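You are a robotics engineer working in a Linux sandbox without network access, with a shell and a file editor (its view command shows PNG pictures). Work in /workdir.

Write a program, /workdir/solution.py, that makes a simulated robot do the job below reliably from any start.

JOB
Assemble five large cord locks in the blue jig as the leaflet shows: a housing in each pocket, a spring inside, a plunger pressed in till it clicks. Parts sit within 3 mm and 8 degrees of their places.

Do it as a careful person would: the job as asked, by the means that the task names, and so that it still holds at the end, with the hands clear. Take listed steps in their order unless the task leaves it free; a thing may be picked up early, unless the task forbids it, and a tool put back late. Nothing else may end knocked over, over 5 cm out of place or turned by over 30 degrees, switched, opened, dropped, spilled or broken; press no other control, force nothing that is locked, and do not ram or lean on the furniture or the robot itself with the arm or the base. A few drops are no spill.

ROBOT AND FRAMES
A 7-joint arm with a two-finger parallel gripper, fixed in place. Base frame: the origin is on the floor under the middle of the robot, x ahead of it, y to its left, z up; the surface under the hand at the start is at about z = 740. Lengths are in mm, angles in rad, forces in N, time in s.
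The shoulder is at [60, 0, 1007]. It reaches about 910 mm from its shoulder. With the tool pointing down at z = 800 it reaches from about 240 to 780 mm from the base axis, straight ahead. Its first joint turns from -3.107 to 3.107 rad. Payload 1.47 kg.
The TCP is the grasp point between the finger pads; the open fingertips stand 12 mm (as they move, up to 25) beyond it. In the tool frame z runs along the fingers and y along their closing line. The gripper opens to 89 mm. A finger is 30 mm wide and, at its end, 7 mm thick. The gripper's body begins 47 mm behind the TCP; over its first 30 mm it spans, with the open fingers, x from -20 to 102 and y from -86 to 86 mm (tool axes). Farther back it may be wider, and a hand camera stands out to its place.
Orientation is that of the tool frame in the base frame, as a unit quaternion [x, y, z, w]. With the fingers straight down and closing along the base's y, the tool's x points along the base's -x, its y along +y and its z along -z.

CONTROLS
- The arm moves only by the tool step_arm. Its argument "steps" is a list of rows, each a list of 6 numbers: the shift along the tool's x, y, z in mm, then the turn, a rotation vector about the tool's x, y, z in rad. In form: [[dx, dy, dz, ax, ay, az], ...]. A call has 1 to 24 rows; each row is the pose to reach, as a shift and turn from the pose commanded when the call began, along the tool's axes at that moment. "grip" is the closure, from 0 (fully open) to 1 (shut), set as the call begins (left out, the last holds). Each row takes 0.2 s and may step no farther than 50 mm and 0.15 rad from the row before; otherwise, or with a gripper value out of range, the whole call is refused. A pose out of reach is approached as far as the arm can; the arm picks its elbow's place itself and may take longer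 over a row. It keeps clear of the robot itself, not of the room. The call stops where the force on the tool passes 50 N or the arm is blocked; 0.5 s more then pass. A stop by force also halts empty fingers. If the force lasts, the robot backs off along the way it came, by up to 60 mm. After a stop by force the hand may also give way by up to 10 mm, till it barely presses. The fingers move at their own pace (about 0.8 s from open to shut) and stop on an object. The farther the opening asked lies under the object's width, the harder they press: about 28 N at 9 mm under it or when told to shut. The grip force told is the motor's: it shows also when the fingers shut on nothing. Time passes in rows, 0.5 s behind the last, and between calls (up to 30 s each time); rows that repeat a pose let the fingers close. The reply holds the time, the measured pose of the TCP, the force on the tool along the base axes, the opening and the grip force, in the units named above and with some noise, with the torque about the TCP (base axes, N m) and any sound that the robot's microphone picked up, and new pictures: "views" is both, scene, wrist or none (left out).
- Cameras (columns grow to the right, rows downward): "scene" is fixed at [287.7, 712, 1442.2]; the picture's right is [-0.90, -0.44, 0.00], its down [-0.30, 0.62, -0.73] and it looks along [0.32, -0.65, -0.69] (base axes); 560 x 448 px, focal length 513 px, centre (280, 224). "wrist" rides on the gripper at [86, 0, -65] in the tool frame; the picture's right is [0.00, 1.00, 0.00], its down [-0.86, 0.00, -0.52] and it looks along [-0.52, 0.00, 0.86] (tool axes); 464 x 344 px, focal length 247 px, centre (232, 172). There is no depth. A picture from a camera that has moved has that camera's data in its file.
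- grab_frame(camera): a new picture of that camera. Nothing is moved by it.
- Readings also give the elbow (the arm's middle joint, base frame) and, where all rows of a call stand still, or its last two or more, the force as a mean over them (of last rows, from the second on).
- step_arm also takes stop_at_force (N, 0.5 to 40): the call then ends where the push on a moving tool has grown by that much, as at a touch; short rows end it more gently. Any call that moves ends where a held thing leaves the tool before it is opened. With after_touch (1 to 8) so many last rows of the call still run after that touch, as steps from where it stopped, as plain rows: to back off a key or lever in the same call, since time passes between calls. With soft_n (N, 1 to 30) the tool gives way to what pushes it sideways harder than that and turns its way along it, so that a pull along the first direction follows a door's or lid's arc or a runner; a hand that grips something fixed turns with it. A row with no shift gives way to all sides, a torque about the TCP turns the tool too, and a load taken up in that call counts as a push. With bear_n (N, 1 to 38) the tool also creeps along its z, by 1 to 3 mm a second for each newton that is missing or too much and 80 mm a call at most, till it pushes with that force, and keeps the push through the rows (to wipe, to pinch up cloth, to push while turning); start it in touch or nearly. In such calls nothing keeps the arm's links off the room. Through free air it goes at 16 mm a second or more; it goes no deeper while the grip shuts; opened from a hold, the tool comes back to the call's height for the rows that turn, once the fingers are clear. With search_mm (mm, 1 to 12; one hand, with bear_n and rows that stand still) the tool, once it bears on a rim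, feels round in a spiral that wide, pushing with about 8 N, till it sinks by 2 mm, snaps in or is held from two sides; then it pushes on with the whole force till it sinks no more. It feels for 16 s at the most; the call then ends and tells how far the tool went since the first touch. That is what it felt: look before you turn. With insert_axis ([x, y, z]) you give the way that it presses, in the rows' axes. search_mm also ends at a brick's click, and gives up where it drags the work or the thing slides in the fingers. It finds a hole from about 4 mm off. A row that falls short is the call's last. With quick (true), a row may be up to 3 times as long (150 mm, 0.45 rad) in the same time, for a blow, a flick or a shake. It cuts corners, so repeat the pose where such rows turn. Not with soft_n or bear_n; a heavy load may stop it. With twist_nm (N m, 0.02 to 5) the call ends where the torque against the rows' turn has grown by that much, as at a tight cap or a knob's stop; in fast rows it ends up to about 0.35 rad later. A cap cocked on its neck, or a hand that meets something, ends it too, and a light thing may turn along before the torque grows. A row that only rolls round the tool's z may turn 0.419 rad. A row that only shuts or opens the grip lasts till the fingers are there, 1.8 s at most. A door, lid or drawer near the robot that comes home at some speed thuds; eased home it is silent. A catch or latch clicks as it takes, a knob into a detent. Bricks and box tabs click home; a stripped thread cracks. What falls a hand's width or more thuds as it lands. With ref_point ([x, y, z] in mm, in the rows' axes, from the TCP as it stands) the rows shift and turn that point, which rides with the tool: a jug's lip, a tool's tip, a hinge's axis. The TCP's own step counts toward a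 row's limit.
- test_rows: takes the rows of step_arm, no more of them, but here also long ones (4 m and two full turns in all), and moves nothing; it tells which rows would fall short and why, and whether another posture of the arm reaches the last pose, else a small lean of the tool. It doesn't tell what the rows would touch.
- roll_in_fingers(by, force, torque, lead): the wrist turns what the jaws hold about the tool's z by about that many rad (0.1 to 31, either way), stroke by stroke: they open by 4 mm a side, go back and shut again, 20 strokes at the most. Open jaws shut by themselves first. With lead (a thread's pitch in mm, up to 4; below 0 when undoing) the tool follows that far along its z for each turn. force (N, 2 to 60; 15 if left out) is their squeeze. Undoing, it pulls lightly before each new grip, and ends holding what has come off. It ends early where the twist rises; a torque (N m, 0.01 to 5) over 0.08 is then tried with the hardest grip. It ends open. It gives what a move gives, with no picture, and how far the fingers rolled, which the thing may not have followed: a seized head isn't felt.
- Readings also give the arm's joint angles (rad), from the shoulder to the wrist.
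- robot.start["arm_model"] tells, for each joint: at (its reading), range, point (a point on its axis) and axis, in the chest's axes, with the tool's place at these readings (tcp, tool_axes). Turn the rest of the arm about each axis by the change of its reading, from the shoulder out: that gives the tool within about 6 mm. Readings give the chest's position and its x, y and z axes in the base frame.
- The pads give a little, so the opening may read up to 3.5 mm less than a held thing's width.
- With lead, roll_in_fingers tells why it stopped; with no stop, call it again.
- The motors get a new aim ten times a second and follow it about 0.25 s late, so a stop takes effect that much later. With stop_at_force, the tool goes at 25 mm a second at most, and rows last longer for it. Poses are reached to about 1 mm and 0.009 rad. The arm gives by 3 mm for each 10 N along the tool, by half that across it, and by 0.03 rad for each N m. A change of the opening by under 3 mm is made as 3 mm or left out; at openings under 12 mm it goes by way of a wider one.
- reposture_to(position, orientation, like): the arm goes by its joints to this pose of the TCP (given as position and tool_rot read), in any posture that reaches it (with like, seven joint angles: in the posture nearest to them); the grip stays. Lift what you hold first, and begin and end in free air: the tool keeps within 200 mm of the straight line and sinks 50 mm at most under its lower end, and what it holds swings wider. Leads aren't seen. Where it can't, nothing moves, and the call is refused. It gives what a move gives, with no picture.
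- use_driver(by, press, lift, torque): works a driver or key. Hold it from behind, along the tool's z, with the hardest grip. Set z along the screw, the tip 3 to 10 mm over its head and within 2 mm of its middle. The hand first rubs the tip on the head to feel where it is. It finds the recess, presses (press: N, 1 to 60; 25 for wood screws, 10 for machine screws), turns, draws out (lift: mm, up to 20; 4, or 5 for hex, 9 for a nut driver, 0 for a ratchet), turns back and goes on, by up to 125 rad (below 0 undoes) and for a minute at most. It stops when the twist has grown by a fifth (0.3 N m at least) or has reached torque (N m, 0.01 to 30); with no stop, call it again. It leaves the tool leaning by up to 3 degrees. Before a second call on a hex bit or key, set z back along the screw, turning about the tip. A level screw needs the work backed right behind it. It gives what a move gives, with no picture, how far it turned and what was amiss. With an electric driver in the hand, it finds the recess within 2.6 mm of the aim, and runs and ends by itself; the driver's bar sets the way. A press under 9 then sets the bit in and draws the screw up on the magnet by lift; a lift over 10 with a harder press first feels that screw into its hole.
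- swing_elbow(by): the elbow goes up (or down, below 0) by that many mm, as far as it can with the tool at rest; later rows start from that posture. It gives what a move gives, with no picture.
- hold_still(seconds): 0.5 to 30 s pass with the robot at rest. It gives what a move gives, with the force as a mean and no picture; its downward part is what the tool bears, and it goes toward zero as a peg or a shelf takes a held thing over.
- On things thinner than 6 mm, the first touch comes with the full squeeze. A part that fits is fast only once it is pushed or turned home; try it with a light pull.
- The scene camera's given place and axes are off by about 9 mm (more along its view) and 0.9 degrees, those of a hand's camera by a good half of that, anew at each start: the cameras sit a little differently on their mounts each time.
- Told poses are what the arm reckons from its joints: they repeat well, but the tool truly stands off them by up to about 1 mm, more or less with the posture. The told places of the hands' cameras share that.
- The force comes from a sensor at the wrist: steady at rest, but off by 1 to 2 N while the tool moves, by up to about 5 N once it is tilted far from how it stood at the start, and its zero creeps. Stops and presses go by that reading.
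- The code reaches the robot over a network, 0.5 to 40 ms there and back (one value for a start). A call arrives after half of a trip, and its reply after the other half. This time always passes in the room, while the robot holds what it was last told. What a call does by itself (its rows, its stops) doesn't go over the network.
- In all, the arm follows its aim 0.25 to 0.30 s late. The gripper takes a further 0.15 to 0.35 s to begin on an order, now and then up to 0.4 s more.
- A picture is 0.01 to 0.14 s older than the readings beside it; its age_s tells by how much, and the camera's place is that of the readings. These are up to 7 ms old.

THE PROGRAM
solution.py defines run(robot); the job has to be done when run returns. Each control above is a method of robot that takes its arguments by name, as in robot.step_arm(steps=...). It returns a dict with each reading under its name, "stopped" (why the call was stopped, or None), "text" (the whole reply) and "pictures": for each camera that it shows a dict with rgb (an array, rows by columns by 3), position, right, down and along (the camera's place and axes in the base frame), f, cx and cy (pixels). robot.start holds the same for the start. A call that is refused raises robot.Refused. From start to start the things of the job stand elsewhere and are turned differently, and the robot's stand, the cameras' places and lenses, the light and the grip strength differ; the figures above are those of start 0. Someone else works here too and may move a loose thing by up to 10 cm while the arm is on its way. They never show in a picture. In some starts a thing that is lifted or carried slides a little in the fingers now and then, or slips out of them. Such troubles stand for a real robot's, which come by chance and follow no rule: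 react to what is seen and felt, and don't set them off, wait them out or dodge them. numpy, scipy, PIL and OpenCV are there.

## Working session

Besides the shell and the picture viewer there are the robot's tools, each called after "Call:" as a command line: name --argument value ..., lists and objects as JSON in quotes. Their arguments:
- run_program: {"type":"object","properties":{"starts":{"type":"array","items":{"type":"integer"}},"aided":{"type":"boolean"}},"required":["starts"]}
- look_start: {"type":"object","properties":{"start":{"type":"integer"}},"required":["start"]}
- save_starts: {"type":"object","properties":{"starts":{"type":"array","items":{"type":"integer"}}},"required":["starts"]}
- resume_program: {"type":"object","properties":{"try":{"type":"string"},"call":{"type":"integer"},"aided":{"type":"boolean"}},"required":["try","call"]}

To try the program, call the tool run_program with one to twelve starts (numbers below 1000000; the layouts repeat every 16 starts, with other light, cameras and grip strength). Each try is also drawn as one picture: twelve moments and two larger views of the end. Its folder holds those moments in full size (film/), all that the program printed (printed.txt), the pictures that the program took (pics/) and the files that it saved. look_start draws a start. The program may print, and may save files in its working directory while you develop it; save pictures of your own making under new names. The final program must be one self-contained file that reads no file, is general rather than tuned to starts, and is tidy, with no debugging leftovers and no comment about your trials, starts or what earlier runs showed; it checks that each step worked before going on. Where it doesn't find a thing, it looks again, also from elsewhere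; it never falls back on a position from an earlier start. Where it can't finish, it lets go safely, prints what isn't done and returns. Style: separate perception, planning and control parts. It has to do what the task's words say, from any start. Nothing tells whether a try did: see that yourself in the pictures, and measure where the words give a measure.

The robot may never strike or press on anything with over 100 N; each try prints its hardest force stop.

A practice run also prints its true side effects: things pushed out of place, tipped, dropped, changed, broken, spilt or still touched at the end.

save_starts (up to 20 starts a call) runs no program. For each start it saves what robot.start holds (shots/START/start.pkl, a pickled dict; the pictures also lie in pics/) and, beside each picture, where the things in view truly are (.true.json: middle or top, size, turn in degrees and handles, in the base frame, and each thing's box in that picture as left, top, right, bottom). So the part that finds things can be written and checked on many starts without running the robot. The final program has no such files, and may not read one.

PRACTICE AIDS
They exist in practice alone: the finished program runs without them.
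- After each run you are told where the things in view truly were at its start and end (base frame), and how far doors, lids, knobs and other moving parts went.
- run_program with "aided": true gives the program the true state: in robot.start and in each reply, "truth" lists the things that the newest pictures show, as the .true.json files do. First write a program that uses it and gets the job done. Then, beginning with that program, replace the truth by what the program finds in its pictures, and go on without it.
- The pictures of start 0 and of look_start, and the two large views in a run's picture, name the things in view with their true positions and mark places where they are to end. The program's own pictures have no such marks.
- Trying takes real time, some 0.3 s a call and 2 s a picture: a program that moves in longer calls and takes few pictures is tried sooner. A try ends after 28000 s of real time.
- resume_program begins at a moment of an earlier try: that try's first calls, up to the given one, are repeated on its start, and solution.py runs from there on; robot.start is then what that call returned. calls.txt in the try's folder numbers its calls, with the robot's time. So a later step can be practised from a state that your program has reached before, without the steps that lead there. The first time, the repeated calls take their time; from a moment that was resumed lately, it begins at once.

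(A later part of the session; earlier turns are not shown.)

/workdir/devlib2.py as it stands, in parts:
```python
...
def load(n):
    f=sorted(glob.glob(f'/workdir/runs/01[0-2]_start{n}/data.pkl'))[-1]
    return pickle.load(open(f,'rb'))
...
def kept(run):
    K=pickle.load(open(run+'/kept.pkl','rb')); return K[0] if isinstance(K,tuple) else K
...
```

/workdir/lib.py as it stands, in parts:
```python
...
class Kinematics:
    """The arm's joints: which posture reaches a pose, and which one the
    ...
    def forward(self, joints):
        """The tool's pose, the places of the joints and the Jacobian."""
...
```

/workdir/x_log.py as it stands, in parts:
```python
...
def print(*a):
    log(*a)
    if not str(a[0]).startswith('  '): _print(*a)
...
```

Call:
run_program --starts '[68,70,71,74,49,50,63,51,53,56,60]' --aided true

```text
start 68: the program ran to its end; ended at 1041 s after 645 calls; force stops 0; side effects: none; picture: runs/023_start68/film.png
truly, at the start (base frame, mm): large housing middle [575.0, 372.0, 758.0], turned -19.0 degrees; large spring middle [540.0, 243.0, 749.0], turned -91.0 degrees; large housing middle [457.0, 230.0, 758.0], turned -34.0 degrees; large spring middle [757.0, 295.0, 749.0], turned 50.0 degrees; large housing middle [501.0, 138.0, 758.0], turned -114.0 degrees; large spring middle [775.0, 278.0, 744.0], turned 105.0 degrees; large housing middle [732.0, 127.0, 758.0], turned 0.0 degrees; large spring middle [538.0, 273.0, 749.0], turned -85.0 degrees; large housing middle [676.0, 142.0, 758.0], turned -38.0 degrees; large spring middle [593.0, 200.0, 749.0], turned 124.0 degrees; large plunger middle [505.0, 359.0, 745.0], turned 77.0 degrees; large plunger middle [504.0, 26.0, 745.0], turned 39.0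 degrees; large plunger middle [588.0, 164.0, 745.0], turned -92.0 degrees; large plunger middle [826.0, 45.0, 745.0], turned 0.0 degrees; large plunger middle [804.0, 380.0, 745.0], turned -35.0 degrees; press nest middle [550.0, -70.0, 753.0], turned -90.0 degrees
truly, at the end (base frame, mm): large housing middle [640.0, 322.0, 764.0], turned 90.0 degrees; large housing middle [640.0, 276.0, 764.0], turned 90.0 degrees; large housing middle [641.0, 230.0, 764.0], turned -90.0 degrees; large housing middle [640.0, 138.0, 764.0], turned 90.0 degrees; large housing middle [640.0, 184.0, 764.0], turned 90.0 degrees; large plunger middle [640.0, 276.0, 778.0], turned 91.0 degrees; large plunger middle [640.0, 184.0, 778.0], turned 91.0 degrees; large plunger middle [640.0, 322.0, 778.0], turned 90.0 degrees; large plunger middle [640.0, 138.0, 778.0], turned 89.0 degrees; large plunger middle [641.0, 230.0, 778.0], turned 89.0 degrees; spring peg bar middle [730.0, 275.0, 749.0], turned -90.0 degrees; plunger holder middle [802.0, 216.0, 746.0], turned -88.0 degrees; stop collar middle [690.0, -70.0, 750.0], turned -90.0 degrees; press nest middle [550.0, -70.0, 753.0], turned -90.0 degrees; press nest middle [620.0, -95.0, 753.0], turned -90.0 degrees; stop collar middle [690.0, -130.0, 750.0], turned -90.0 degrees
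5 of 5 cord locks are assembled.
sim 1041s real 1547s cpu 271s

start 70: the program ran to its end; ended at 1041 s after 656 calls; force stops 0; side effects: none; picture: runs/023_start70/film.png
truly, at the start (base frame, mm): large housing middle [497.0, 167.0, 758.0], turned 3.0 degrees; large spring middle [702.0, 118.0, 744.0], turned 73.0 degrees; large housing middle [474.0, 66.0, 758.0], turned 125.0 degrees; large housing middle [527.0, 103.0, 758.0], turned 115.0 degrees; large spring middle [574.0, -104.0, 749.0], turned -99.0 degrees; large housing middle [335.0, 115.0, 758.0], turned -131.0 degrees; large spring middle [403.0, 76.0, 749.0], turned -161.0 degrees; large housing middle [499.0, 18.0, 758.0], turned 80.0 degrees; large spring middle [451.0, -61.0, 749.0], turned 132.0 degrees; large plunger middle [628.0, -102.0, 745.0], turned -60.0 degrees; large plunger middle [757.0, 64.0, 745.0], turned 26.0 degrees; large plunger middle [608.0, 288.0, 745.0], turned -133.0 degrees; large plunger middle [738.0, -146.0, 745.0], turned -9.0 degrees; large plunger middle [661.0, -38.0, 745.0], turned -141.0 degrees; spring peg bar middle [650.0, 129.0, 749.0], turned -91.0 degrees
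truly, at the end (base frame, mm): large housing middle [590.0, 172.0, 764.0], turned 90.0 degrees; large housing middle [590.0, 80.0, 764.0], turned -90.0 degrees; large housing middle [591.0, 126.0, 764.0], turned -90.0 degrees; large housing middle [590.0, -12.0, 764.0], turned 90.0 degrees; large housing middle [590.0, 34.0, 764.0], turned 90.0 degrees; large plunger middle [590.0, 172.0, 778.0], turned 90.0 degrees; large plunger middle [590.0, -12.0, 778.0], turned 90.0 degrees; large plunger middle [590.0, 126.0, 778.0], turned 91.0 degrees; large plunger middle [590.0, 34.0, 778.0], turned 88.0 degrees; large plunger middle [590.0, 80.0, 778.0], turned 90.0 degrees; spring peg bar middle [650.0, 129.0, 749.0], turned -91.0 degrees; plunger holder middle [730.0, 50.0, 746.0], turned -89.0 degrees; stop collar middle [640.0, -220.0, 750.0], turned -90.0 degrees; press nest middle [500.0, -220.0, 753.0], turned -90.0 degrees; press nest middle [570.0, -245.0, 753.0], turned -90.0 degrees; return spring middle [710.0, -225.0, 762.0], turned -90.0 degrees
Pocket 4, plunger: it is gone from its place; looking again.
5 of 5 cord locks are assembled.
sim 1041s real 1484s cpu 173s

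start 71: the program ran to its end; ended at 898 s after 617 calls; force stops 0; side effects: none; picture: runs/023_start71/film.png
truly, at the start (base frame, mm): large housing middle [484.0, 45.0, 758.0], turned -73.0 degrees; large spring middle [491.0, 226.0, 749.0], turned 52.0 degrees; large housing middle [509.0, 102.0, 758.0], turned -11.0 degrees; large spring middle [541.0, 333.0, 749.0], turned -93.0 degrees; large housing middle [682.0, -101.0, 758.0], turned -79.0 degrees; large spring middle [417.0, 264.0, 749.0], turned -105.0 degrees; large housing middle [372.0, 158.0, 758.0], turned -159.0 degrees; large housing middle [537.0, 55.0, 758.0], turned 1.0 degrees; large spring middle [548.0, 95.0, 749.0], turned -166.0 degrees; large plunger middle [577.0, -114.0, 745.0], turned 156.0 degrees; large plunger middle [527.0, 268.0, 745.0], turned 127.0 degrees; large plunger middle [633.0, 329.0, 745.0], turned 78.0 degrees; large plunger middle [544.0, -49.0, 745.0], turned -166.0 degrees; large plunger middle [673.0, 13.0, 745.0], turned -86.0 degrees
truly, at the end (base frame, mm): large housing middle [590.0, 84.0, 764.0], turned 90.0 degrees; large housing middle [590.0, 176.0, 764.0], turned 90.0 degrees; large housing middle [590.0, 38.0, 764.0], turned 90.0 degrees; large housing middle [591.0, 222.0, 764.0], turned -90.0 degrees; large housing middle [590.0, 130.0, 764.0], turned 90.0 degrees; large plunger middle [590.0, 38.0, 778.0], turned 90.0 degrees; large plunger middle [590.0, 176.0, 778.0], turned 92.0 degrees; large plunger middle [590.0, 84.0, 778.0], turned 90.0 degrees; large plunger middle [591.0, 222.0, 778.0], turned 89.0 degrees; large plunger middle [590.0, 130.0, 778.0], turned 90.0 degrees; plunger holder middle [740.0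, 85.0, 746.0], turned -90.0 degrees; spring peg bar middle [680.0, 175.0, 749.0], turned -90.0 degrees; stop collar middle [640.0, -170.0, 750.0], turned -90.0 degrees; press nest middle [500.0, -170.0, 753.0], turned -90.0 degrees; press nest middle [570.0, -195.0, 753.0], turned -90.0 degrees; return spring middle [710.0, -175.0, 762.0], turned -90.0 degrees
Pocket 2, housing: it slipped out of the fingers; looking again.
Pocket 3, plunger: it slipped out of the fingers; looking again.
5 of 5 cord locks are assembled.
sim 898s real 1281s cpu 111s

start 74: the program ran to its end; ended at 1007 s after 652 calls; force stops 0; side effects: none; picture: runs/023_start74/film.png
truly, at the start (base frame, mm): large housing middle [506.0, -308.0, 758.0], turned -147.0 degrees; large spring middle [620.0, -538.0, 749.0], turned 178.0 degrees; large housing middle [275.0, -318.0, 758.0], turned -49.0 degrees; large spring middle [458.0, -530.0, 749.0], turned -155.0 degrees; large housing middle [193.0, -479.0, 758.0], turned -175.0 degrees; large spring middle [313.0, -559.0, 749.0], turned 18.0 degrees; large housing middle [530.0, -426.0, 758.0], turned -72.0 degrees; large spring middle [636.0, -440.0, 749.0], turned 48.0 degrees; large housing middle [379.0, -465.0, 758.0], turned 104.0 degrees; large spring middle [336.0, -371.0, 749.0], turned -46.0 degrees; large plunger middle [435.0, -339.0, 745.0], turned -131.0 degrees; large plunger middle [249.0, -558.0, 745.0], turned 108.0 degrees; large plunger middle [297.0, -510.0, 745.0], turned -126.0 degrees; large plunger middle [303.0, -442.0, 745.0], turned 127.0 degrees; large plunger middle [347.0, -619.0, 745.0], turned 45.0 degrees; press nest middle [163.0, -615.0, 753.0], turned -135.0 degrees
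truly, at the end (base frame, mm): large housing middle [504.0, -402.0, 764.0], turned -135.0 degrees; large housing middle [406.0, -499.0, 764.0], turned -135.0 degrees; large housing middle [374.0, -532.0, 764.0], turned 45.0 degrees; large housing middle [471.0, -434.0, 764.0], turned -135.0 degrees; large housing middle [439.0, -467.0, 764.0], turned 45.0 degrees; large plunger middle [471.0, -434.0, 778.0], turned 45.0 degrees; large plunger middle [439.0, -467.0, 778.0], turned 45.0 degrees; large plunger middle [406.0, -499.0, 778.0], turned 44.0 degrees; large plunger middle [504.0, -402.0, 778.0], turned 45.0 degrees; large plunger middle [374.0, -532.0, 778.0], turned 46.0 degrees; plunger holder middle [513.0, -604.0, 746.0], turned -135.0 degrees; spring peg bar middle [534.0, -498.0, 749.0], turned -135.0 degrees; stop collar middle [262.0, -714.0, 750.0], turned -135.0 degrees; press nest middle [163.0, -615.0, 753.0], turned -135.0 degrees; press nest middle [195.0, -682.0, 753.0], turned -135.0 degrees; return spring middle [308.0, -767.0, 762.0], turned -135.0 degrees
Pocket 1, plunger: it is gone from its place; looking again.
5 of 5 cord locks are assembled.
sim 1007s real 1412s cpu 159s

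start 49: the program ran to its end; ended at 465 s after 270 calls; force stops 0; side effects: none; picture: runs/023_start49/film.png
truly, at the start (base frame, mm): large housing middle [692.0, 400.0, 758.0], turned 21.0 degrees; large spring middle [784.0, 318.0, 749.0], turned 121.0 degrees; large housing middle [709.0, 101.0, 758.0], turned -69.0 degrees; large spring middle [500.0, 319.0, 749.0], turned -18.0 degrees; large housing middle [589.0, 35.0, 758.0], turned 156.0 degrees; large spring middle [722.0, 365.0, 749.0], turned -135.0 degrees; large housing middle [593.0, 153.0, 758.0], turned -81.0 degrees; large housing middle [452.0, 76.0, 758.0], turned 3.0 degrees; large spring middle [706.0, 309.0, 749.0], turned -11.0 degrees; large plunger middle [695.0, 184.0, 745.0], turned -21.0 degrees; large plunger middle [589.0, 313.0, 745.0], turned 57.0 degrees; large plunger middle [756.0, 82.0, 745.0], turned 146.0 degrees; large plunger middle [546.0, 199.0, 745.0], turned 39.0 degrees; large plunger middle [682.0, 337.0, 745.0], turned -155.0 degrees; press nest middle [550.0, -70.0, 753.0], turned -90.0 degrees; press nest middle [560.0, -130.0, 753.0], turned -90.0 degrees
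truly, at the end (base frame, mm): large housing middle [640.0, 321.0, 764.0], turned 90.0 degrees; large spring middle [783.0, 317.0, 749.0], turned 121.0 degrees; large housing middle [640.0, 230.0, 764.0], turned 90.0 degrees; large housing middle [640.0, 184.0, 764.0], turned -90.0 degrees; large spring middle [722.0, 365.0, 749.0], turned -135.0 degrees; large housing middle [640.0, 276.0, 764.0], turned -90.0 degrees; large housing middle [640.0, 138.0, 764.0], turned 89.0 degrees; large plunger middle [695.0, 184.0, 745.0], turned -21.0 degrees; large plunger middle [589.0, 313.0, 745.0], turned 57.0 degrees; large plunger middle [756.0, 82.0, 745.0], turned 146.0 degrees; large plunger middle [546.0, 199.0, 745.0], turned 39.0 degrees; large plunger middle [682.0, 337.0, 745.0], turned -155.0 degrees; spring peg bar middle [744.0, 285.0, 749.0], turned -90.0 degrees; plunger holder middle [790.0, 185.0, 746.0], turned -90.0 degrees; lock leaflet middle [942.0, 225.0, 873.0], turned -91.0 degrees; yellow sample lock middle [803.0, 509.0, 749.0], turned -87.0 degrees
Stopped: no way there.
Not done: pocket 1 has no plunger.
Not done: pocket 2 has no plunger.
Not done: pocket 3 has no plunger.
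Not done: pocket 4 has no spring, no plunger.
Not done: pocket 5 has no spring, no plunger.
0 of 5 cord locks are assembled.
sim 465s real 844s cpu 129s

start 50: the program ran to its end; ended at 996 s after 639 calls; force stops 0; side effects: none; picture: runs/023_start50/film.png
truly, at the start (base frame, mm): large housing middle [701.0, 372.0, 758.0], turned 96.0 degrees; large spring middle [481.0, 366.0, 749.0], turned 88.0 degrees; large housing middle [637.0, 3.0, 758.0], turned 73.0 degrees; large spring middle [709.0, -4.0, 749.0], turned 28.0 degrees; large housing middle [552.0, 180.0, 758.0], turned -32.0 degrees; large spring middle [638.0, -42.0, 749.0], turned 141.0 degrees; large housing middle [626.0, 143.0, 758.0], turned 165.0 degrees; large spring middle [758.0, 9.0, 749.0], turned 109.0 degrees; large housing middle [446.0, 143.0, 758.0], turned -75.0 degrees; large spring middle [569.0, 323.0, 749.0], turned -56.0 degrees; large plunger middle [488.0, 287.0, 745.0], turned 89.0 degrees; large plunger middle [532.0, 132.0, 745.0], turned 174.0 degrees; large plunger middle [689.0, 73.0, 745.0], turned 82.0 degrees; large plunger middle [751.0, 373.0, 745.0], turned 164.0 degrees; large plunger middle [633.0, 228.0, 745.0], turned -114.0 degrees; press nest middle [500.0, -120.0, 753.0], turned -90.0 degrees
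truly, at the end (base frame, mm): large housing middle [590.0, 134.0, 764.0], turned 90.0 degrees; large housing middle [590.0, 88.0, 764.0], turned 90.0 degrees; large housing middle [590.0, 226.0, 764.0], turned 90.0 degrees; large housing middle [590.0, 180.0, 764.0], turned -90.0 degrees; large housing middle [590.0, 272.0, 764.0], turned -90.0 degrees; large plunger middle [590.0, 226.0, 778.0], turned 90.0 degrees; large plunger middle [590.0, 272.0, 778.0], turned 91.0 degrees; large plunger middle [590.0, 180.0, 778.0], turned 91.0 degrees; large plunger middle [590.0, 134.0, 778.0], turned 90.0 degrees; large plunger middle [590.0, 88.0, 778.0], turned 90.0 degrees; plunger holder middle [740.0, 135.0, 746.0], turned -90.0 degrees; spring peg bar middle [680.0, 225.0, 749.0], turned -90.0 degrees; stop collar middle [640.0, -120.0, 750.0], turned -90.0 degrees; press nest middle [500.0, -120.0, 753.0], turned -90.0 degrees; press nest middle [570.0, -145.0, 753.0], turned -90.0 degrees; return spring middle [710.0, -125.0, 762.0], turned -90.0 degrees
Pocket 4, housing: it slipped out of the fingers; looking again.
5 of 5 cord locks are assembled.
sim 996s real 1459s cpu 193s

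start 63: the program ran to its end; ended at 852 s after 575 calls; force stops 0; side effects: none; picture: runs/023_start63/film.png
truly, at the start (base frame, mm): large housing middle [589.0, 112.0, 758.0], turned 173.0 degrees; large spring middle [519.0, 80.0, 749.0], turned -61.0 degrees; large housing middle [597.0, 197.0, 758.0], turned -13.0 degrees; large spring middle [570.0, 77.0, 749.0], turned 49.0 degrees; large housing middle [532.0, -107.0, 758.0], turned -153.0 degrees; large spring middle [873.0, 63.0, 749.0], turned 23.0 degrees; large housing middle [704.0, -91.0, 758.0], turned 90.0 degrees; large spring middle [534.0, 196.0, 749.0], turned -157.0 degrees; large housing middle [648.0, -72.0, 758.0], turned -38.0 degrees; large spring middle [787.0, -61.0, 749.0], turned -149.0 degrees; large plunger middle [646.0, 130.0, 745.0], turned -34.0 degrees; large plunger middle [793.0, -24.0, 745.0], turned 178.0 degrees; large plunger middle [559.0, -36.0, 745.0], turned -84.0 degrees; large plunger middle [525.0, 6.0, 745.0], turned 162.0 degrees; large plunger middle [764.0, -118.0, 745.0], turned -14.0 degrees; press nest middle [600.0, -220.0, 753.0], turned -90.0 degrees
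truly, at the end (base frame, mm): large housing middle [691.0, 126.0, 764.0], turned -90.0 degrees; large housing middle [690.0, 172.0, 764.0], turned 90.0 degrees; large housing middle [690.0, -12.0, 764.0], turned 90.0 degrees; large housing middle [690.0, 34.0, 764.0], turned -90.0 degrees; large housing middle [690.0, 80.0, 764.0], turned 90.0 degrees; large plunger middle [691.0, 126.0, 778.0], turned 90.0 degrees; large plunger middle [690.0, 80.0, 778.0], turned 90.0 degrees; large plunger middle [690.0, 172.0, 778.0], turned 89.0 degrees; large plunger middle [690.0, 34.0, 778.0], turned 90.0 degrees; large plunger middle [690.0, -12.0, 778.0], turned 90.0 degrees; plunger holder middle [840.0, 35.0, 746.0], turned -90.0 degrees; spring peg bar middle [780.0, 125.0, 749.0], turned -90.0 degrees; stop collar middle [740.0, -220.0, 750.0], turned -90.0 degrees; press nest middle [600.0, -220.0, 753.0], turned -90.0 degrees; press nest middle [670.0, -245.0, 753.0], turned -90.0 degrees; return spring middle [810.0, -225.0, 762.0], turned -90.0 degrees
5 of 5 cord locks are assembled.
sim 852s real 1224s cpu 104s

start 51: the program ran to its end; ended at 1326 s after 839 calls; force stops 0; side effects: none; picture: runs/023_start51/film.png
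truly, at the start (base frame, mm): large housing middle [457.0, 57.0, 758.0], turned 67.0 degrees; large spring middle [776.0, 212.0, 749.0], turned -66.0 degrees; large housing middle [689.0, 85.0, 758.0], turned -82.0 degrees; large spring middle [632.0, -126.0, 749.0], turned 88.0 degrees; large housing middle [673.0, 253.0, 758.0], turned 145.0 degrees; large spring middle [569.0, 56.0, 749.0], turned 2.0 degrees; large housing middle [393.0, 10.0, 758.0], turned -23.0 degrees; large spring middle [489.0, -81.0, 749.0], turned 97.0 degrees; large housing middle [606.0, 163.0, 758.0], turned -47.0 degrees; large spring middle [517.0, 205.0, 749.0], turned -6.0 degrees; large plunger middle [736.0, -156.0, 745.0], turned 67.0 degrees; large plunger middle [495.0, 145.0, 745.0], turned -129.0 degrees; large plunger middle [707.0, -29.0, 745.0], turned -130.0 degrees; large plunger middle [695.0, -83.0, 745.0], turned 142.0 degrees; large plunger middle [574.0, -151.0, 745.0], turned -143.0 degrees
truly, at the end (base frame, mm): large housing middle [640.0, -12.0, 764.0], turned -90.0 degrees; large housing middle [640.0, 126.0, 764.0], turned 90.0 degrees; large housing middle [640.0, 34.0, 764.0], turned -90.0 degrees; large housing middle [640.0, 80.0, 764.0], turned 90.0 degrees; large housing middle [640.0, 172.0, 764.0], turned 90.0 degrees; large plunger middle [640.0, -12.0, 778.0], turned 90.0 degrees; large plunger middle [640.0, 126.0, 778.0], turned 91.0 degrees; large plunger middle [640.0, 172.0, 778.0], turned 89.0 degrees; large plunger middle [640.0, 80.0, 778.0], turned 89.0 degrees; large plunger middle [640.0, 34.0, 778.0], turned 91.0 degrees; plunger holder middle [790.0, 35.0, 746.0], turned -90.0 degrees; spring peg bar middle [730.0, 125.0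, 749.0], turned -90.0 degrees; stop collar middle [690.0, -220.0, 750.0], turned -90.0 degrees; press nest middle [550.0, -220.0, 753.0], turned -90.0 degrees; press nest middle [620.0, -245.0, 753.0], turned -90.0 degrees; return spring middle [760.0, -225.0, 762.0], turned -90.0 degrees
Pocket 3, housing: test drop; looking again.
Pocket 5, housing: it is gone from its place; looking again.
Pocket 2, spring: test drop; looking again.
Pocket 4, spring: test drop; looking again.
Pocket 2, plunger: test drop; looking again.
Pocket 4, plunger: test drop; looking again.
5 of 5 cord locks are assembled.
sim 1326s real 1781s cpu 295s

start 53: the program ran to its end; ended at 1410 s after 889 calls; force stops 0; side effects: none; picture: runs/023_start53/film.png
truly, at the start (base frame, mm): large housing middle [459.0, 38.0, 758.0], turned 52.0 degrees; large spring middle [583.0, 100.0, 749.0], turned -28.0 degrees; large housing middle [535.0, 95.0, 758.0], turned 28.0 degrees; large spring middle [475.0, 210.0, 749.0], turned 68.0 degrees; large housing middle [552.0, 170.0, 758.0], turned -87.0 degrees; large spring middle [452.0, 142.0, 749.0], turned 55.0 degrees; large housing middle [638.0, 333.0, 758.0], turned 105.0 degrees; large spring middle [511.0, 214.0, 749.0], turned 41.0 degrees; large housing middle [718.0, 25.0, 758.0], turned 26.0 degrees; large spring middle [472.0, 101.0, 749.0], turned -101.0 degrees; large plunger middle [596.0, -32.0, 745.0], turned 97.0 degrees; large plunger middle [680.0, 107.0, 745.0], turned 158.0 degrees; large plunger middle [574.0, 288.0, 745.0], turned 161.0 degrees; large plunger middle [611.0, -124.0, 745.0], turned -21.0 degrees; large plunger middle [675.0, 286.0, 745.0], turned -126.0 degrees; sample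 case middle [599.0, 505.0, 759.0], turned -90.0 degrees
truly, at the end (base frame, mm): large housing middle [640.0, 130.0, 764.0], turned -90.0 degrees; large housing middle [640.0, 176.0, 764.0], turned 90.0 degrees; large housing middle [640.0, 222.0, 764.0], turned -90.0 degrees; large housing middle [640.0, 38.0, 764.0], turned 90.0 degrees; large housing middle [640.0, 84.0, 764.0], turned 90.0 degrees; large plunger middle [640.0, 222.0, 778.0], turned 90.0 degrees; large plunger middle [640.0, 130.0, 778.0], turned 90.0 degrees; large plunger middle [640.0, 38.0, 778.0], turned 90.0 degrees; large plunger middle [640.0, 84.0, 778.0], turned 90.0 degrees; large plunger middle [640.0, 176.0, 778.0], turned 90.0 degrees; plunger holder middle [790.0, 85.0, 746.0], turned -90.0 degrees; spring peg bar middle [730.0, 175.0, 749.0], turned -90.0 degrees; stop collar middle [690.0, -170.0, 750.0], turned -90.0 degrees; press nest middle [550.0, -170.0, 753.0], turned -90.0 degrees; press nest middle [620.0, -195.0, 753.0], turned -90.0 degrees; return spring middle [760.0, -175.0, 762.0], turned -90.0 degrees
Pocket 3, housing: test drop; looking again.
Pocket 1, spring: it slipped out of the fingers; looking again.
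Pocket 1, spring: test drop; looking again.
Pocket 3, spring: test drop; looking again.
Pocket 2, plunger: test drop; looking again.
Pocket 4, plunger: test drop; looking again.
Pocket 4, plunger: it slipped out of the fingers; looking again.
5 of 5 cord locks are assembled.
sim 1410s real 1846s cpu 275s

start 56: the program ran to its end; ended at 1358 s after 864 calls; force stops 0; side effects: none; picture: runs/023_start56/film.png
truly, at the start (base frame, mm): large housing middle [475.0, 271.0, 758.0], turned 19.0 degrees; large spring middle [576.0, 106.0, 749.0], turned 137.0 degrees; large housing middle [679.0, 186.0, 758.0], turned -129.0 degrees; large spring middle [800.0, 380.0, 749.0], turned 94.0 degrees; large housing middle [618.0, 360.0, 758.0], turned -172.0 degrees; large spring middle [701.0, 115.0, 749.0], turned -140.0 degrees; large housing middle [577.0, 189.0, 758.0], turned -176.0 degrees; large spring middle [760.0, 236.0, 749.0], turned -8.0 degrees; large housing middle [623.0, -93.0, 758.0], turned -67.0 degrees; large spring middle [516.0, 40.0, 749.0], turned -119.0 degrees; large plunger middle [538.0, 293.0, 745.0], turned -156.0 degrees; large plunger middle [693.0, 60.0, 745.0], turned -47.0 degrees; large plunger middle [742.0, -18.0, 745.0], turned -179.0 degrees; large plunger middle [428.0, -20.0, 745.0], turned -78.0 degrees; large plunger middle [795.0, -44.0, 745.0], turned -69.0 degrees; press nest middle [550.0, -120.0, 753.0], turned -90.0 degrees
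truly, at the end (base frame, mm): large housing middle [640.0, 272.0, 764.0], turned 90.0 degrees; large housing middle [640.0, 88.0, 764.0], turned 90.0 degrees; large housing middle [641.0, 180.0, 764.0], turned -90.0 degrees; large housing middle [641.0, 226.0, 764.0], turned -90.0 degrees; large housing middle [640.0, 134.0, 764.0], turned 90.0 degrees; large plunger middle [641.0, 226.0, 778.0], turned 90.0 degrees; large plunger middle [640.0, 272.0, 778.0], turned 90.0 degrees; large plunger middle [641.0, 180.0, 778.0], turned 91.0 degrees; large plunger middle [640.0, 134.0, 778.0], turned 92.0 degrees; large plunger middle [640.0, 88.0, 778.0], turned 91.0 degrees; plunger holder middle [790.0, 135.0, 746.0], turned -90.0 degrees; spring peg bar middle [730.0, 225.0, 749.0], turned -90.0 degrees; stop collar middle [690.0, -120.0, 750.0], turned -90.0 degrees; press nest middle [550.0, -120.0, 753.0], turned -90.0 degrees; press nest middle [620.0, -145.0, 753.0], turned -90.0 degrees; stop collar middle [690.0, -180.0, 750.0], turned -90.0 degrees
Pocket 3, housing: test drop; looking again.
Pocket 2, spring: test drop; looking again.
Pocket 4, spring: test drop; looking again.
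Pocket 2, plunger: test drop; looking again.
Pocket 4, plunger: test drop; looking again.
5 of 5 cord locks are assembled.
sim 1358s real 1778s cpu 259s

start 60: the program ran to its end; ended at 1171 s after 744 calls; force stops 0; side effects: none; picture: runs/023_start60/film.png
truly, at the start (base frame, mm): large housing middle [683.0, -22.0, 758.0], turned 33.0 degrees; large spring middle [564.0, -108.0, 749.0], turned 111.0 degrees; large housing middle [493.0, -166.0, 758.0], turned -148.0 degrees; large spring middle [669.0, -252.0, 749.0], turned 64.0 degrees; large housing middle [788.0, -227.0, 758.0], turned 52.0 degrees; large spring middle [818.0, 77.0, 749.0], turned 31.0 degrees; large housing middle [660.0, -205.0, 758.0], turned -17.0 degrees; large spring middle [816.0, 38.0, 749.0], turned 83.0 degrees; large housing middle [689.0, -140.0, 758.0], turned -80.0 degrees; large spring middle [565.0, -39.0, 749.0], turned -96.0 degrees; large plunger middle [791.0, 116.0, 745.0], turned 167.0 degrees; large plunger middle [571.0, 49.0, 745.0], turned 30.0 degrees; large plunger middle [670.0, 184.0, 745.0], turned -37.0 degrees; large plunger middle [733.0, -242.0, 745.0], turned -93.0 degrees; large plunger middle [509.0, -238.0, 745.0], turned 79.0 degrees
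truly, at the end (base frame, mm): large housing middle [640.0, 72.0, 764.0], turned 90.0 degrees; large housing middle [640.0, -67.0, 764.0], turned 90.0 degrees; large housing middle [640.0, -112.0, 764.0], turned 90.0 degrees; large housing middle [640.0, -20.0, 764.0], turned -90.0 degrees; large housing middle [640.0, 26.0, 764.0], turned 90.0 degrees; large plunger middle [640.0, -20.0, 778.0], turned 89.0 degrees; large plunger middle [640.0, 72.0, 778.0], turned 89.0 degrees; large plunger middle [640.0, 26.0, 778.0], turned 91.0 degrees; large plunger middle [640.0, -67.0, 778.0], turned 90.0 degrees; large plunger middle [640.0, -112.0, 778.0], turned 89.0 degrees; plunger holder middle [790.0, -65.0, 746.0], turned -90.0 degrees; spring peg bar middle [730.0, 25.0, 749.0], turned -90.0 degrees; stop collar middle [690.0, -320.0, 750.0], turned -90.0 degrees; press nest middle [550.0, -320.0, 753.0], turned -90.0 degrees; press nest middle [620.0, -345.0, 753.0], turned -90.0 degrees; return spring middle [760.0, -325.0, 762.0], turned -90.0 degrees
Pocket 3, housing: test drop; looking again.
Pocket 2, spring: test drop; looking again.
Pocket 4, spring: test drop; looking again.
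Pocket 2, plunger: test drop; looking again.
Pocket 4, plunger: test drop; looking again.
5 of 5 cord locks are assembled.
sim 1171s real 1607s cpu 188s
```

```bash
cd /workdir; cat flt.sh; awk '$1>=330' runs/023_start49/log.txt | cut -c1-220 | tail -50; tail -25 runs/023_start49/calls.txt | cut -c1-250
```

```text
#!/bin/bash
# flt.sh RUN [t0 t1]
grep -v "   push\|   truth\|confirm\|  seat\|grip \|lower (\|press touch" runs/$1/log.txt | awk -v a=${2:-0} -v b=${3:-99999} '$1>=a && $1<=b' | cut -c1-${W:-210}
   338 grip 8.40 miss [0.66,0.31,0.34,0.01,0.01,-0.0]
   340    truth lift [-0.32,0.25,-0.39] tool [-0.02,-0.41,0.39] tilt 1 yaw -18.00 exp 0.47
   344    truth hand [0.09,-0.1,-0.89] tool [0.09,0.11,0.89] tilt 1 yaw -68.00 exp 0.23
   352 lower (0 0) at [0.11,0.32,-1.12] 9.04
   358    seat 1 [-0.09,-0.1] rim 1.00 blue 0.00 ring 0.71 mouth 0.10 0.28 1.40
   361    confirm spring [1.23,0.29,0.08,0.0,-0.0,-0.12] 0.42 (0.50 0.60 0.83 0.00)
   364    confirm spring [-0.07,-0.31,-0.0,-0.0,-0.0,0.25] 0.52 (0.57 0.60 0.92 0.00)
   364 spring 2 [706.11,308.15,749.74] 0.52 SEAT sq8.8 gap5.0 t10 y5 -> t10 y-22 tip[-0.0,2.0,2.0] drop24.0 cost0.22
   383    truth hover [-0.11,0.85,-0.74] tool [0.2,-0.8,0.79] tilt 0 yaw -11.00 exp 0.02
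   383    confirm spring [0.7,0.23,-0.0,-0.0,-0.0,-0.14] 0.47 (0.56 0.60 0.88 0.09)
   383    confirm spring [-0.33,-0.23,-0.02,-0.0,-0.0,-0.25] 0.54 (0.59 0.60 0.95 0.04)
   391 grip 8.70 miss [-0.25,-0.38,-0.62,0.0,0.0,0.0]
   393    truth lift [2.39,0.8,-0.13] tool [2.42,-0.49,0.56] tilt 1 yaw -51.00 exp 0.17
   398    truth hand [2.25,0.31,-0.45] tool [2.13,-0.31,0.84] tilt 1 yaw -58.00 exp 0.27
   402 lower (0 0) at [-0.19,0.47,8.37] 8.99
   408 lower (0 -1.60) at [-0.09,-1.53,-0.43] 8.99
   413    seat 2 [0.17,0.35] rim 1.00 blue 0.00 ring 0.62 mouth 0.09 0.25 1.02
   416    confirm spring [0.61,0.25,0.0,0.0,-0.0,0.26] 0.42 (0.49 0.60 0.86 0.00)
   418    confirm spring [-0.29,-0.23,0.01,0.0,0.0,0.26] 0.56 (0.60 0.60 0.93 0.00)
   418 spring 3 [783.35,317.66,749.7] 0.56 SEAT sq8.8 gap5.0 t30 y21 -> t30 y-18 tip[0.0,-12.0,9.0] drop24.1 cost0.63
   442    truth hover [0.65,0.34,-0.7] tool [0.26,0.22,0.96] tilt 0 yaw 121.00 exp 0.06
   442    confirm spring [1.13,-0.37,0.0,0.0,-0.0,0.2] 0.47 (0.56 0.60 0.85 0.01)
   442    confirm spring [-0.87,0.31,0.01,0.0,-0.0,0.36] 0.55 (0.58 0.60 0.94 0.00)
   458 grip 8.70 miss [-1.64,-0.24,0.26,-0.0,-0.0,-0.0]
   460    truth lift [0.27,0.27,-0.52] tool [0.02,0.2,0.61] tilt 0 yaw 121.00 exp 0.43
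   460 no route [0.19,1.42,0.52,0.42,-0.05,1.07,-1.11] [783.64,317.64,801.39] [609.08,183.93,831.53]
   460 no route [0.19,1.42,0.52,0.42,-0.05,1.07,-1.11] [783.64,317.64,801.39] [783.5,317.05,791.4]
   460 Stopped: no way there.
   463 stop None [1.04,1.04,-25.44,0.0,0.0,-0.0]
   465 stop None [2.1,1.2,64.1,0.0,0.0,0.0]
   465 Not done: pocket 1 has no plunger.
   465 Not done: pocket 2 has no plunger.
   465 Not done: pocket 3 has no plunger.
   465 Not done: pocket 4 has no spring, no plunger.
   465 Not done: pocket 5 has no spring, no plunger.
   465 0 of 5 cord locks are assembled.
246 414.9 s step_arm
247 415.6 s step_arm
248 417.2 s step_arm
249 417.9 s step_arm
250 436.7 s step_arm
251 437.8 s step_arm
252 439.2 s step_arm
253 440.8 s step_arm
254 442.3 s step_arm
255 444.3 s step_arm
256 445.4 s step_arm
257 446.5 s step_arm
258 447.2 s step_arm
259 448.1 s step_arm
260 451.2 s step_arm
261 453.0 s step_arm
262 454.1 s step_arm
263 455.4 s step_arm
264 456.7 s step_arm
265 458.0 s step_arm
266 459.0 s step_arm
267 459.7 s step_arm
268 462.9 s step_arm
269 464.0 s step_arm
270 465.3 s step_arm
```

```bash
cd /workdir && cat replay.py && cat > t_route.py <<'E'
import pickle,sys
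from lib import *
import lib
K,T=pickle.load(open('runs/023_start49/kept.pkl','rb'))
kin=Kinematics(T[0])
print('stretch',kin.stretch)
for n,k,r in T[250:]:
    if isinstance(r,dict):
        q=np.array(r['joint angles']); tool,pts,J=kin.forward(q)
        print(n,round(r['time_s']),np.round(r['position'],1),q.round(2),'wrist',round(np.linalg.norm(pts[4]-kin.shoulder),1),'sv',np.linalg.svd(J,compute_uv=False)[-1].round(1),'model-off',(tool.p-r['position']).round(1),r['stopped'], len(k.get('steps',[])))
print(T[-3][2]['text'][:600])
E
python3 t_route.py
```

```text
"""replay(run, until): feeds a run's recorded replies to the current code (lib + x_log); returns the Job at time `until`."""
import pickle,os,sys,numpy as np
class Stop(BaseException): pass
class Refused(Exception): pass
class Fake:
    Refused=Refused
    def __init__(s,tape,until): s.start=tape[0]; s.tape=tape; s.i=0; s.until=until; s.warned=False
    def __getattr__(s,n):
        def f(**k):
            s.i+=1
            if s.i>=len(s.tape): raise Stop
            m,kk,a=s.tape[s.i]
            if m!=n: print('DIVERGED at',s.i,m,n); raise Stop
            if n=='step_arm' and not s.warned and np.abs(np.array(k['steps'][-1])-kk['steps'][-1]).max()>3: print('drift at',s.i,a['time_s']); s.warned=True
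            if isinstance(a,str): raise Refused(a)
            if a['time_s']>s.until: raise Stop
            return a
        return f
def replay(run,until,own=True,patch=None,quiet=False):
    tape=pickle.load(open(run+'/kept.pkl','rb'))[1]
    G={'__name__':'sol'}; src=open(run+'/solution.py' if own else '/workdir/solution.py').read(); exec(compile(src.replace('os.getcwd()',repr(run)),'sol','exec'),G)
    G['log']=(lambda *a:None) if quiet else lambda *a:print(f"{G['JOB'][0].arm.reading['time_s']:6.0f}",*map(G['fmt'],a)); G['keep']=lambda *a:None
    if patch: patch(G)
    try: G['_run'](Fake(tape,until))
    except Stop: G['TB']=sys.exc_info()[2]
    return G['JOB'][0],G
stretch 644.7723481882213
step_arm 437 [759.4 249.5 816.3] [ 0.27  0.99  0.13  1.05 -0.11  0.89 -0.02] wrist 615.3 sv 56.8 model-off [ 0.3 -0.3  0.4] None 1
step_arm 438 [759.5 249.3 830.2] [ 0.26  0.97  0.13  1.04 -0.11  0.91 -0.02] wrist 616.0 sv 56.0 model-off [ 0.2 -1.2 -0.8] None 1
step_arm 439 [782.8 317.9 829.6] [ 0.18  1.03  0.34  1.11 -0.09  0.55 -0.43] wrist 608.1 sv 67.2 model-off [ 0.4 -0.9  0.5] None 4
step_arm 441 [783.3 317.9 801.7] [ 0.18  1.08  0.33  1.11 -0.09  0.51 -0.44] wrist 608.9 sv 67.7 model-off [-0.6  0.4 -0.7] None 1
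step_arm 442 [783.2 317.9 801.6] [ 0.18  1.08  0.33  1.11 -0.09  0.51 -0.44] wrist 608.9 sv 67.7 model-off [-0.5  0.4 -0.6] None 1
step_arm 444 [783.5 317.  801.2] [ 0.17  1.41  0.57  0.46 -0.1   1.05 -1.1 ] wrist 648.4 sv 6.4 model-off [-0.1 -0.1 -0.5] None 5
step_arm 445 [782.5 317.1 801. ] [ 0.19  1.44  0.56  0.4  -0.09  1.09 -1.1 ] wrist 648.8 sv 0.2 model-off [ 0.1 -0.1  0.2] None 2
step_arm 446 [782.6 317.5 801.3] [ 0.19  1.43  0.56  0.4  -0.1   1.09 -1.1 ] wrist 648.8 sv 0.6 model-off [-0.   0.2  0.6] None 2
step_arm 447 [782.6 317.5 801.4] [ 0.19  1.43  0.56  0.4  -0.1   1.09 -1.1 ] wrist 648.8 sv 0.6 model-off [-0.   0.2  0.5] None 2
step_arm 448 [782.5 317.3 801.2] [ 0.18  1.42  0.56  0.44 -0.1   1.07 -1.1 ] wrist 648.7 sv 3.5 model-off [-0.1 -0.2 -0.8] None 2
step_arm 451 [781.7 316.9 779.1] [ 0.21  1.48  0.52  0.37 -0.05  1.07 -1.12] wrist 648.7 sv 2.6 model-off [-0.6  0.  -1.4] None 12
step_arm 453 [782.  317.5 779.4] [ 0.2   1.46  0.51  0.41 -0.04  1.05 -1.13] wrist 648.8 sv 0.8 model-off [0.6 0.2 1.2] None 2
step_arm 454 [782.1 317.4 779.5] [ 0.2   1.46  0.51  0.41 -0.04  1.05 -1.13] wrist 648.8 sv 0.8 model-off [ 0.6 -0.   1. ] None 2
step_arm 455 [782.  317.4 779.5] [ 0.2   1.46  0.51  0.41 -0.04  1.05 -1.13] wrist 648.8 sv 0.8 model-off [0.6 0.3 1.1] None 2
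step_arm 457 [782.  317.4 779.5] [ 0.2   1.46  0.51  0.41 -0.04  1.05 -1.13] wrist 648.8 sv 0.8 model-off [0.6 0.3 1.1] None 2
step_arm 458 [782.  317.5 779.5] [ 0.2   1.46  0.51  0.41 -0.04  1.05 -1.13] wrist 648.8 sv 0.8 model-off [0.6 0.2 1.1] None 1
step_arm 459 [783.4 318.2 801.6] [ 0.19  1.42  0.52  0.42 -0.05  1.08 -1.11] wrist 648.7 sv 1.9 model-off [-0.1 -0.1  0.4] None 2
step_arm 460 [783.5 318.  801.3] [ 0.19  1.42  0.52  0.42 -0.05  1.07 -1.11] wrist 648.7 sv 1.9 model-off [0.3 0.1 0.9] None 1
step_arm 463 [782.6 316.6 779.3] [ 0.2   1.47  0.52  0.39 -0.05  1.06 -1.13] wrist 648.8 sv 1.4 model-off [-0.3  0.1 -0.4] None 24
step_arm 464 [782.7 316.5 779.3] [ 0.2   1.47  0.52  0.39 -0.05  1.06 -1.13] wrist 648.8 sv 1.3 model-off [ 0.2 -1.  -0.1] None 1
step_arm 465 [780.5 315.4 875.9] [ 0.2   1.32  0.49  0.38 -0.02  1.2  -1.08] wrist 648.7 sv 2.0 model-off [ 0.7 -1.   0. ] None 5
time_s: 462.9
position: [782.6, 316.6, 779.3]
tool_rot: [0.755, 0.602, 0.203, -0.161]
force: [0.7, -0.6, -0.4]
torque: [0.14, 0.09, 0.11]
opening: 8.7
grasp_force: 27.5
joint angles: [0.204, 1.471, 0.52, 0.386, -0.049, 1.063, -1.129]
elbow: [345.0, 85.0, 991.1]
out of reach, approached as far as the arm can: row 12 (row 12: the arm is stretched; short by 3.0 mm and 0.0 rad)
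joints allow a turn about the tool's z of: [4.189, -1.92]
chest position: [0.0, 0.1, 1007.1]
chest axes: [[1.0, 0.0, 0.0], [0.0, 1.0, 0.0], [0.0, 0.0, 1.0]]
```

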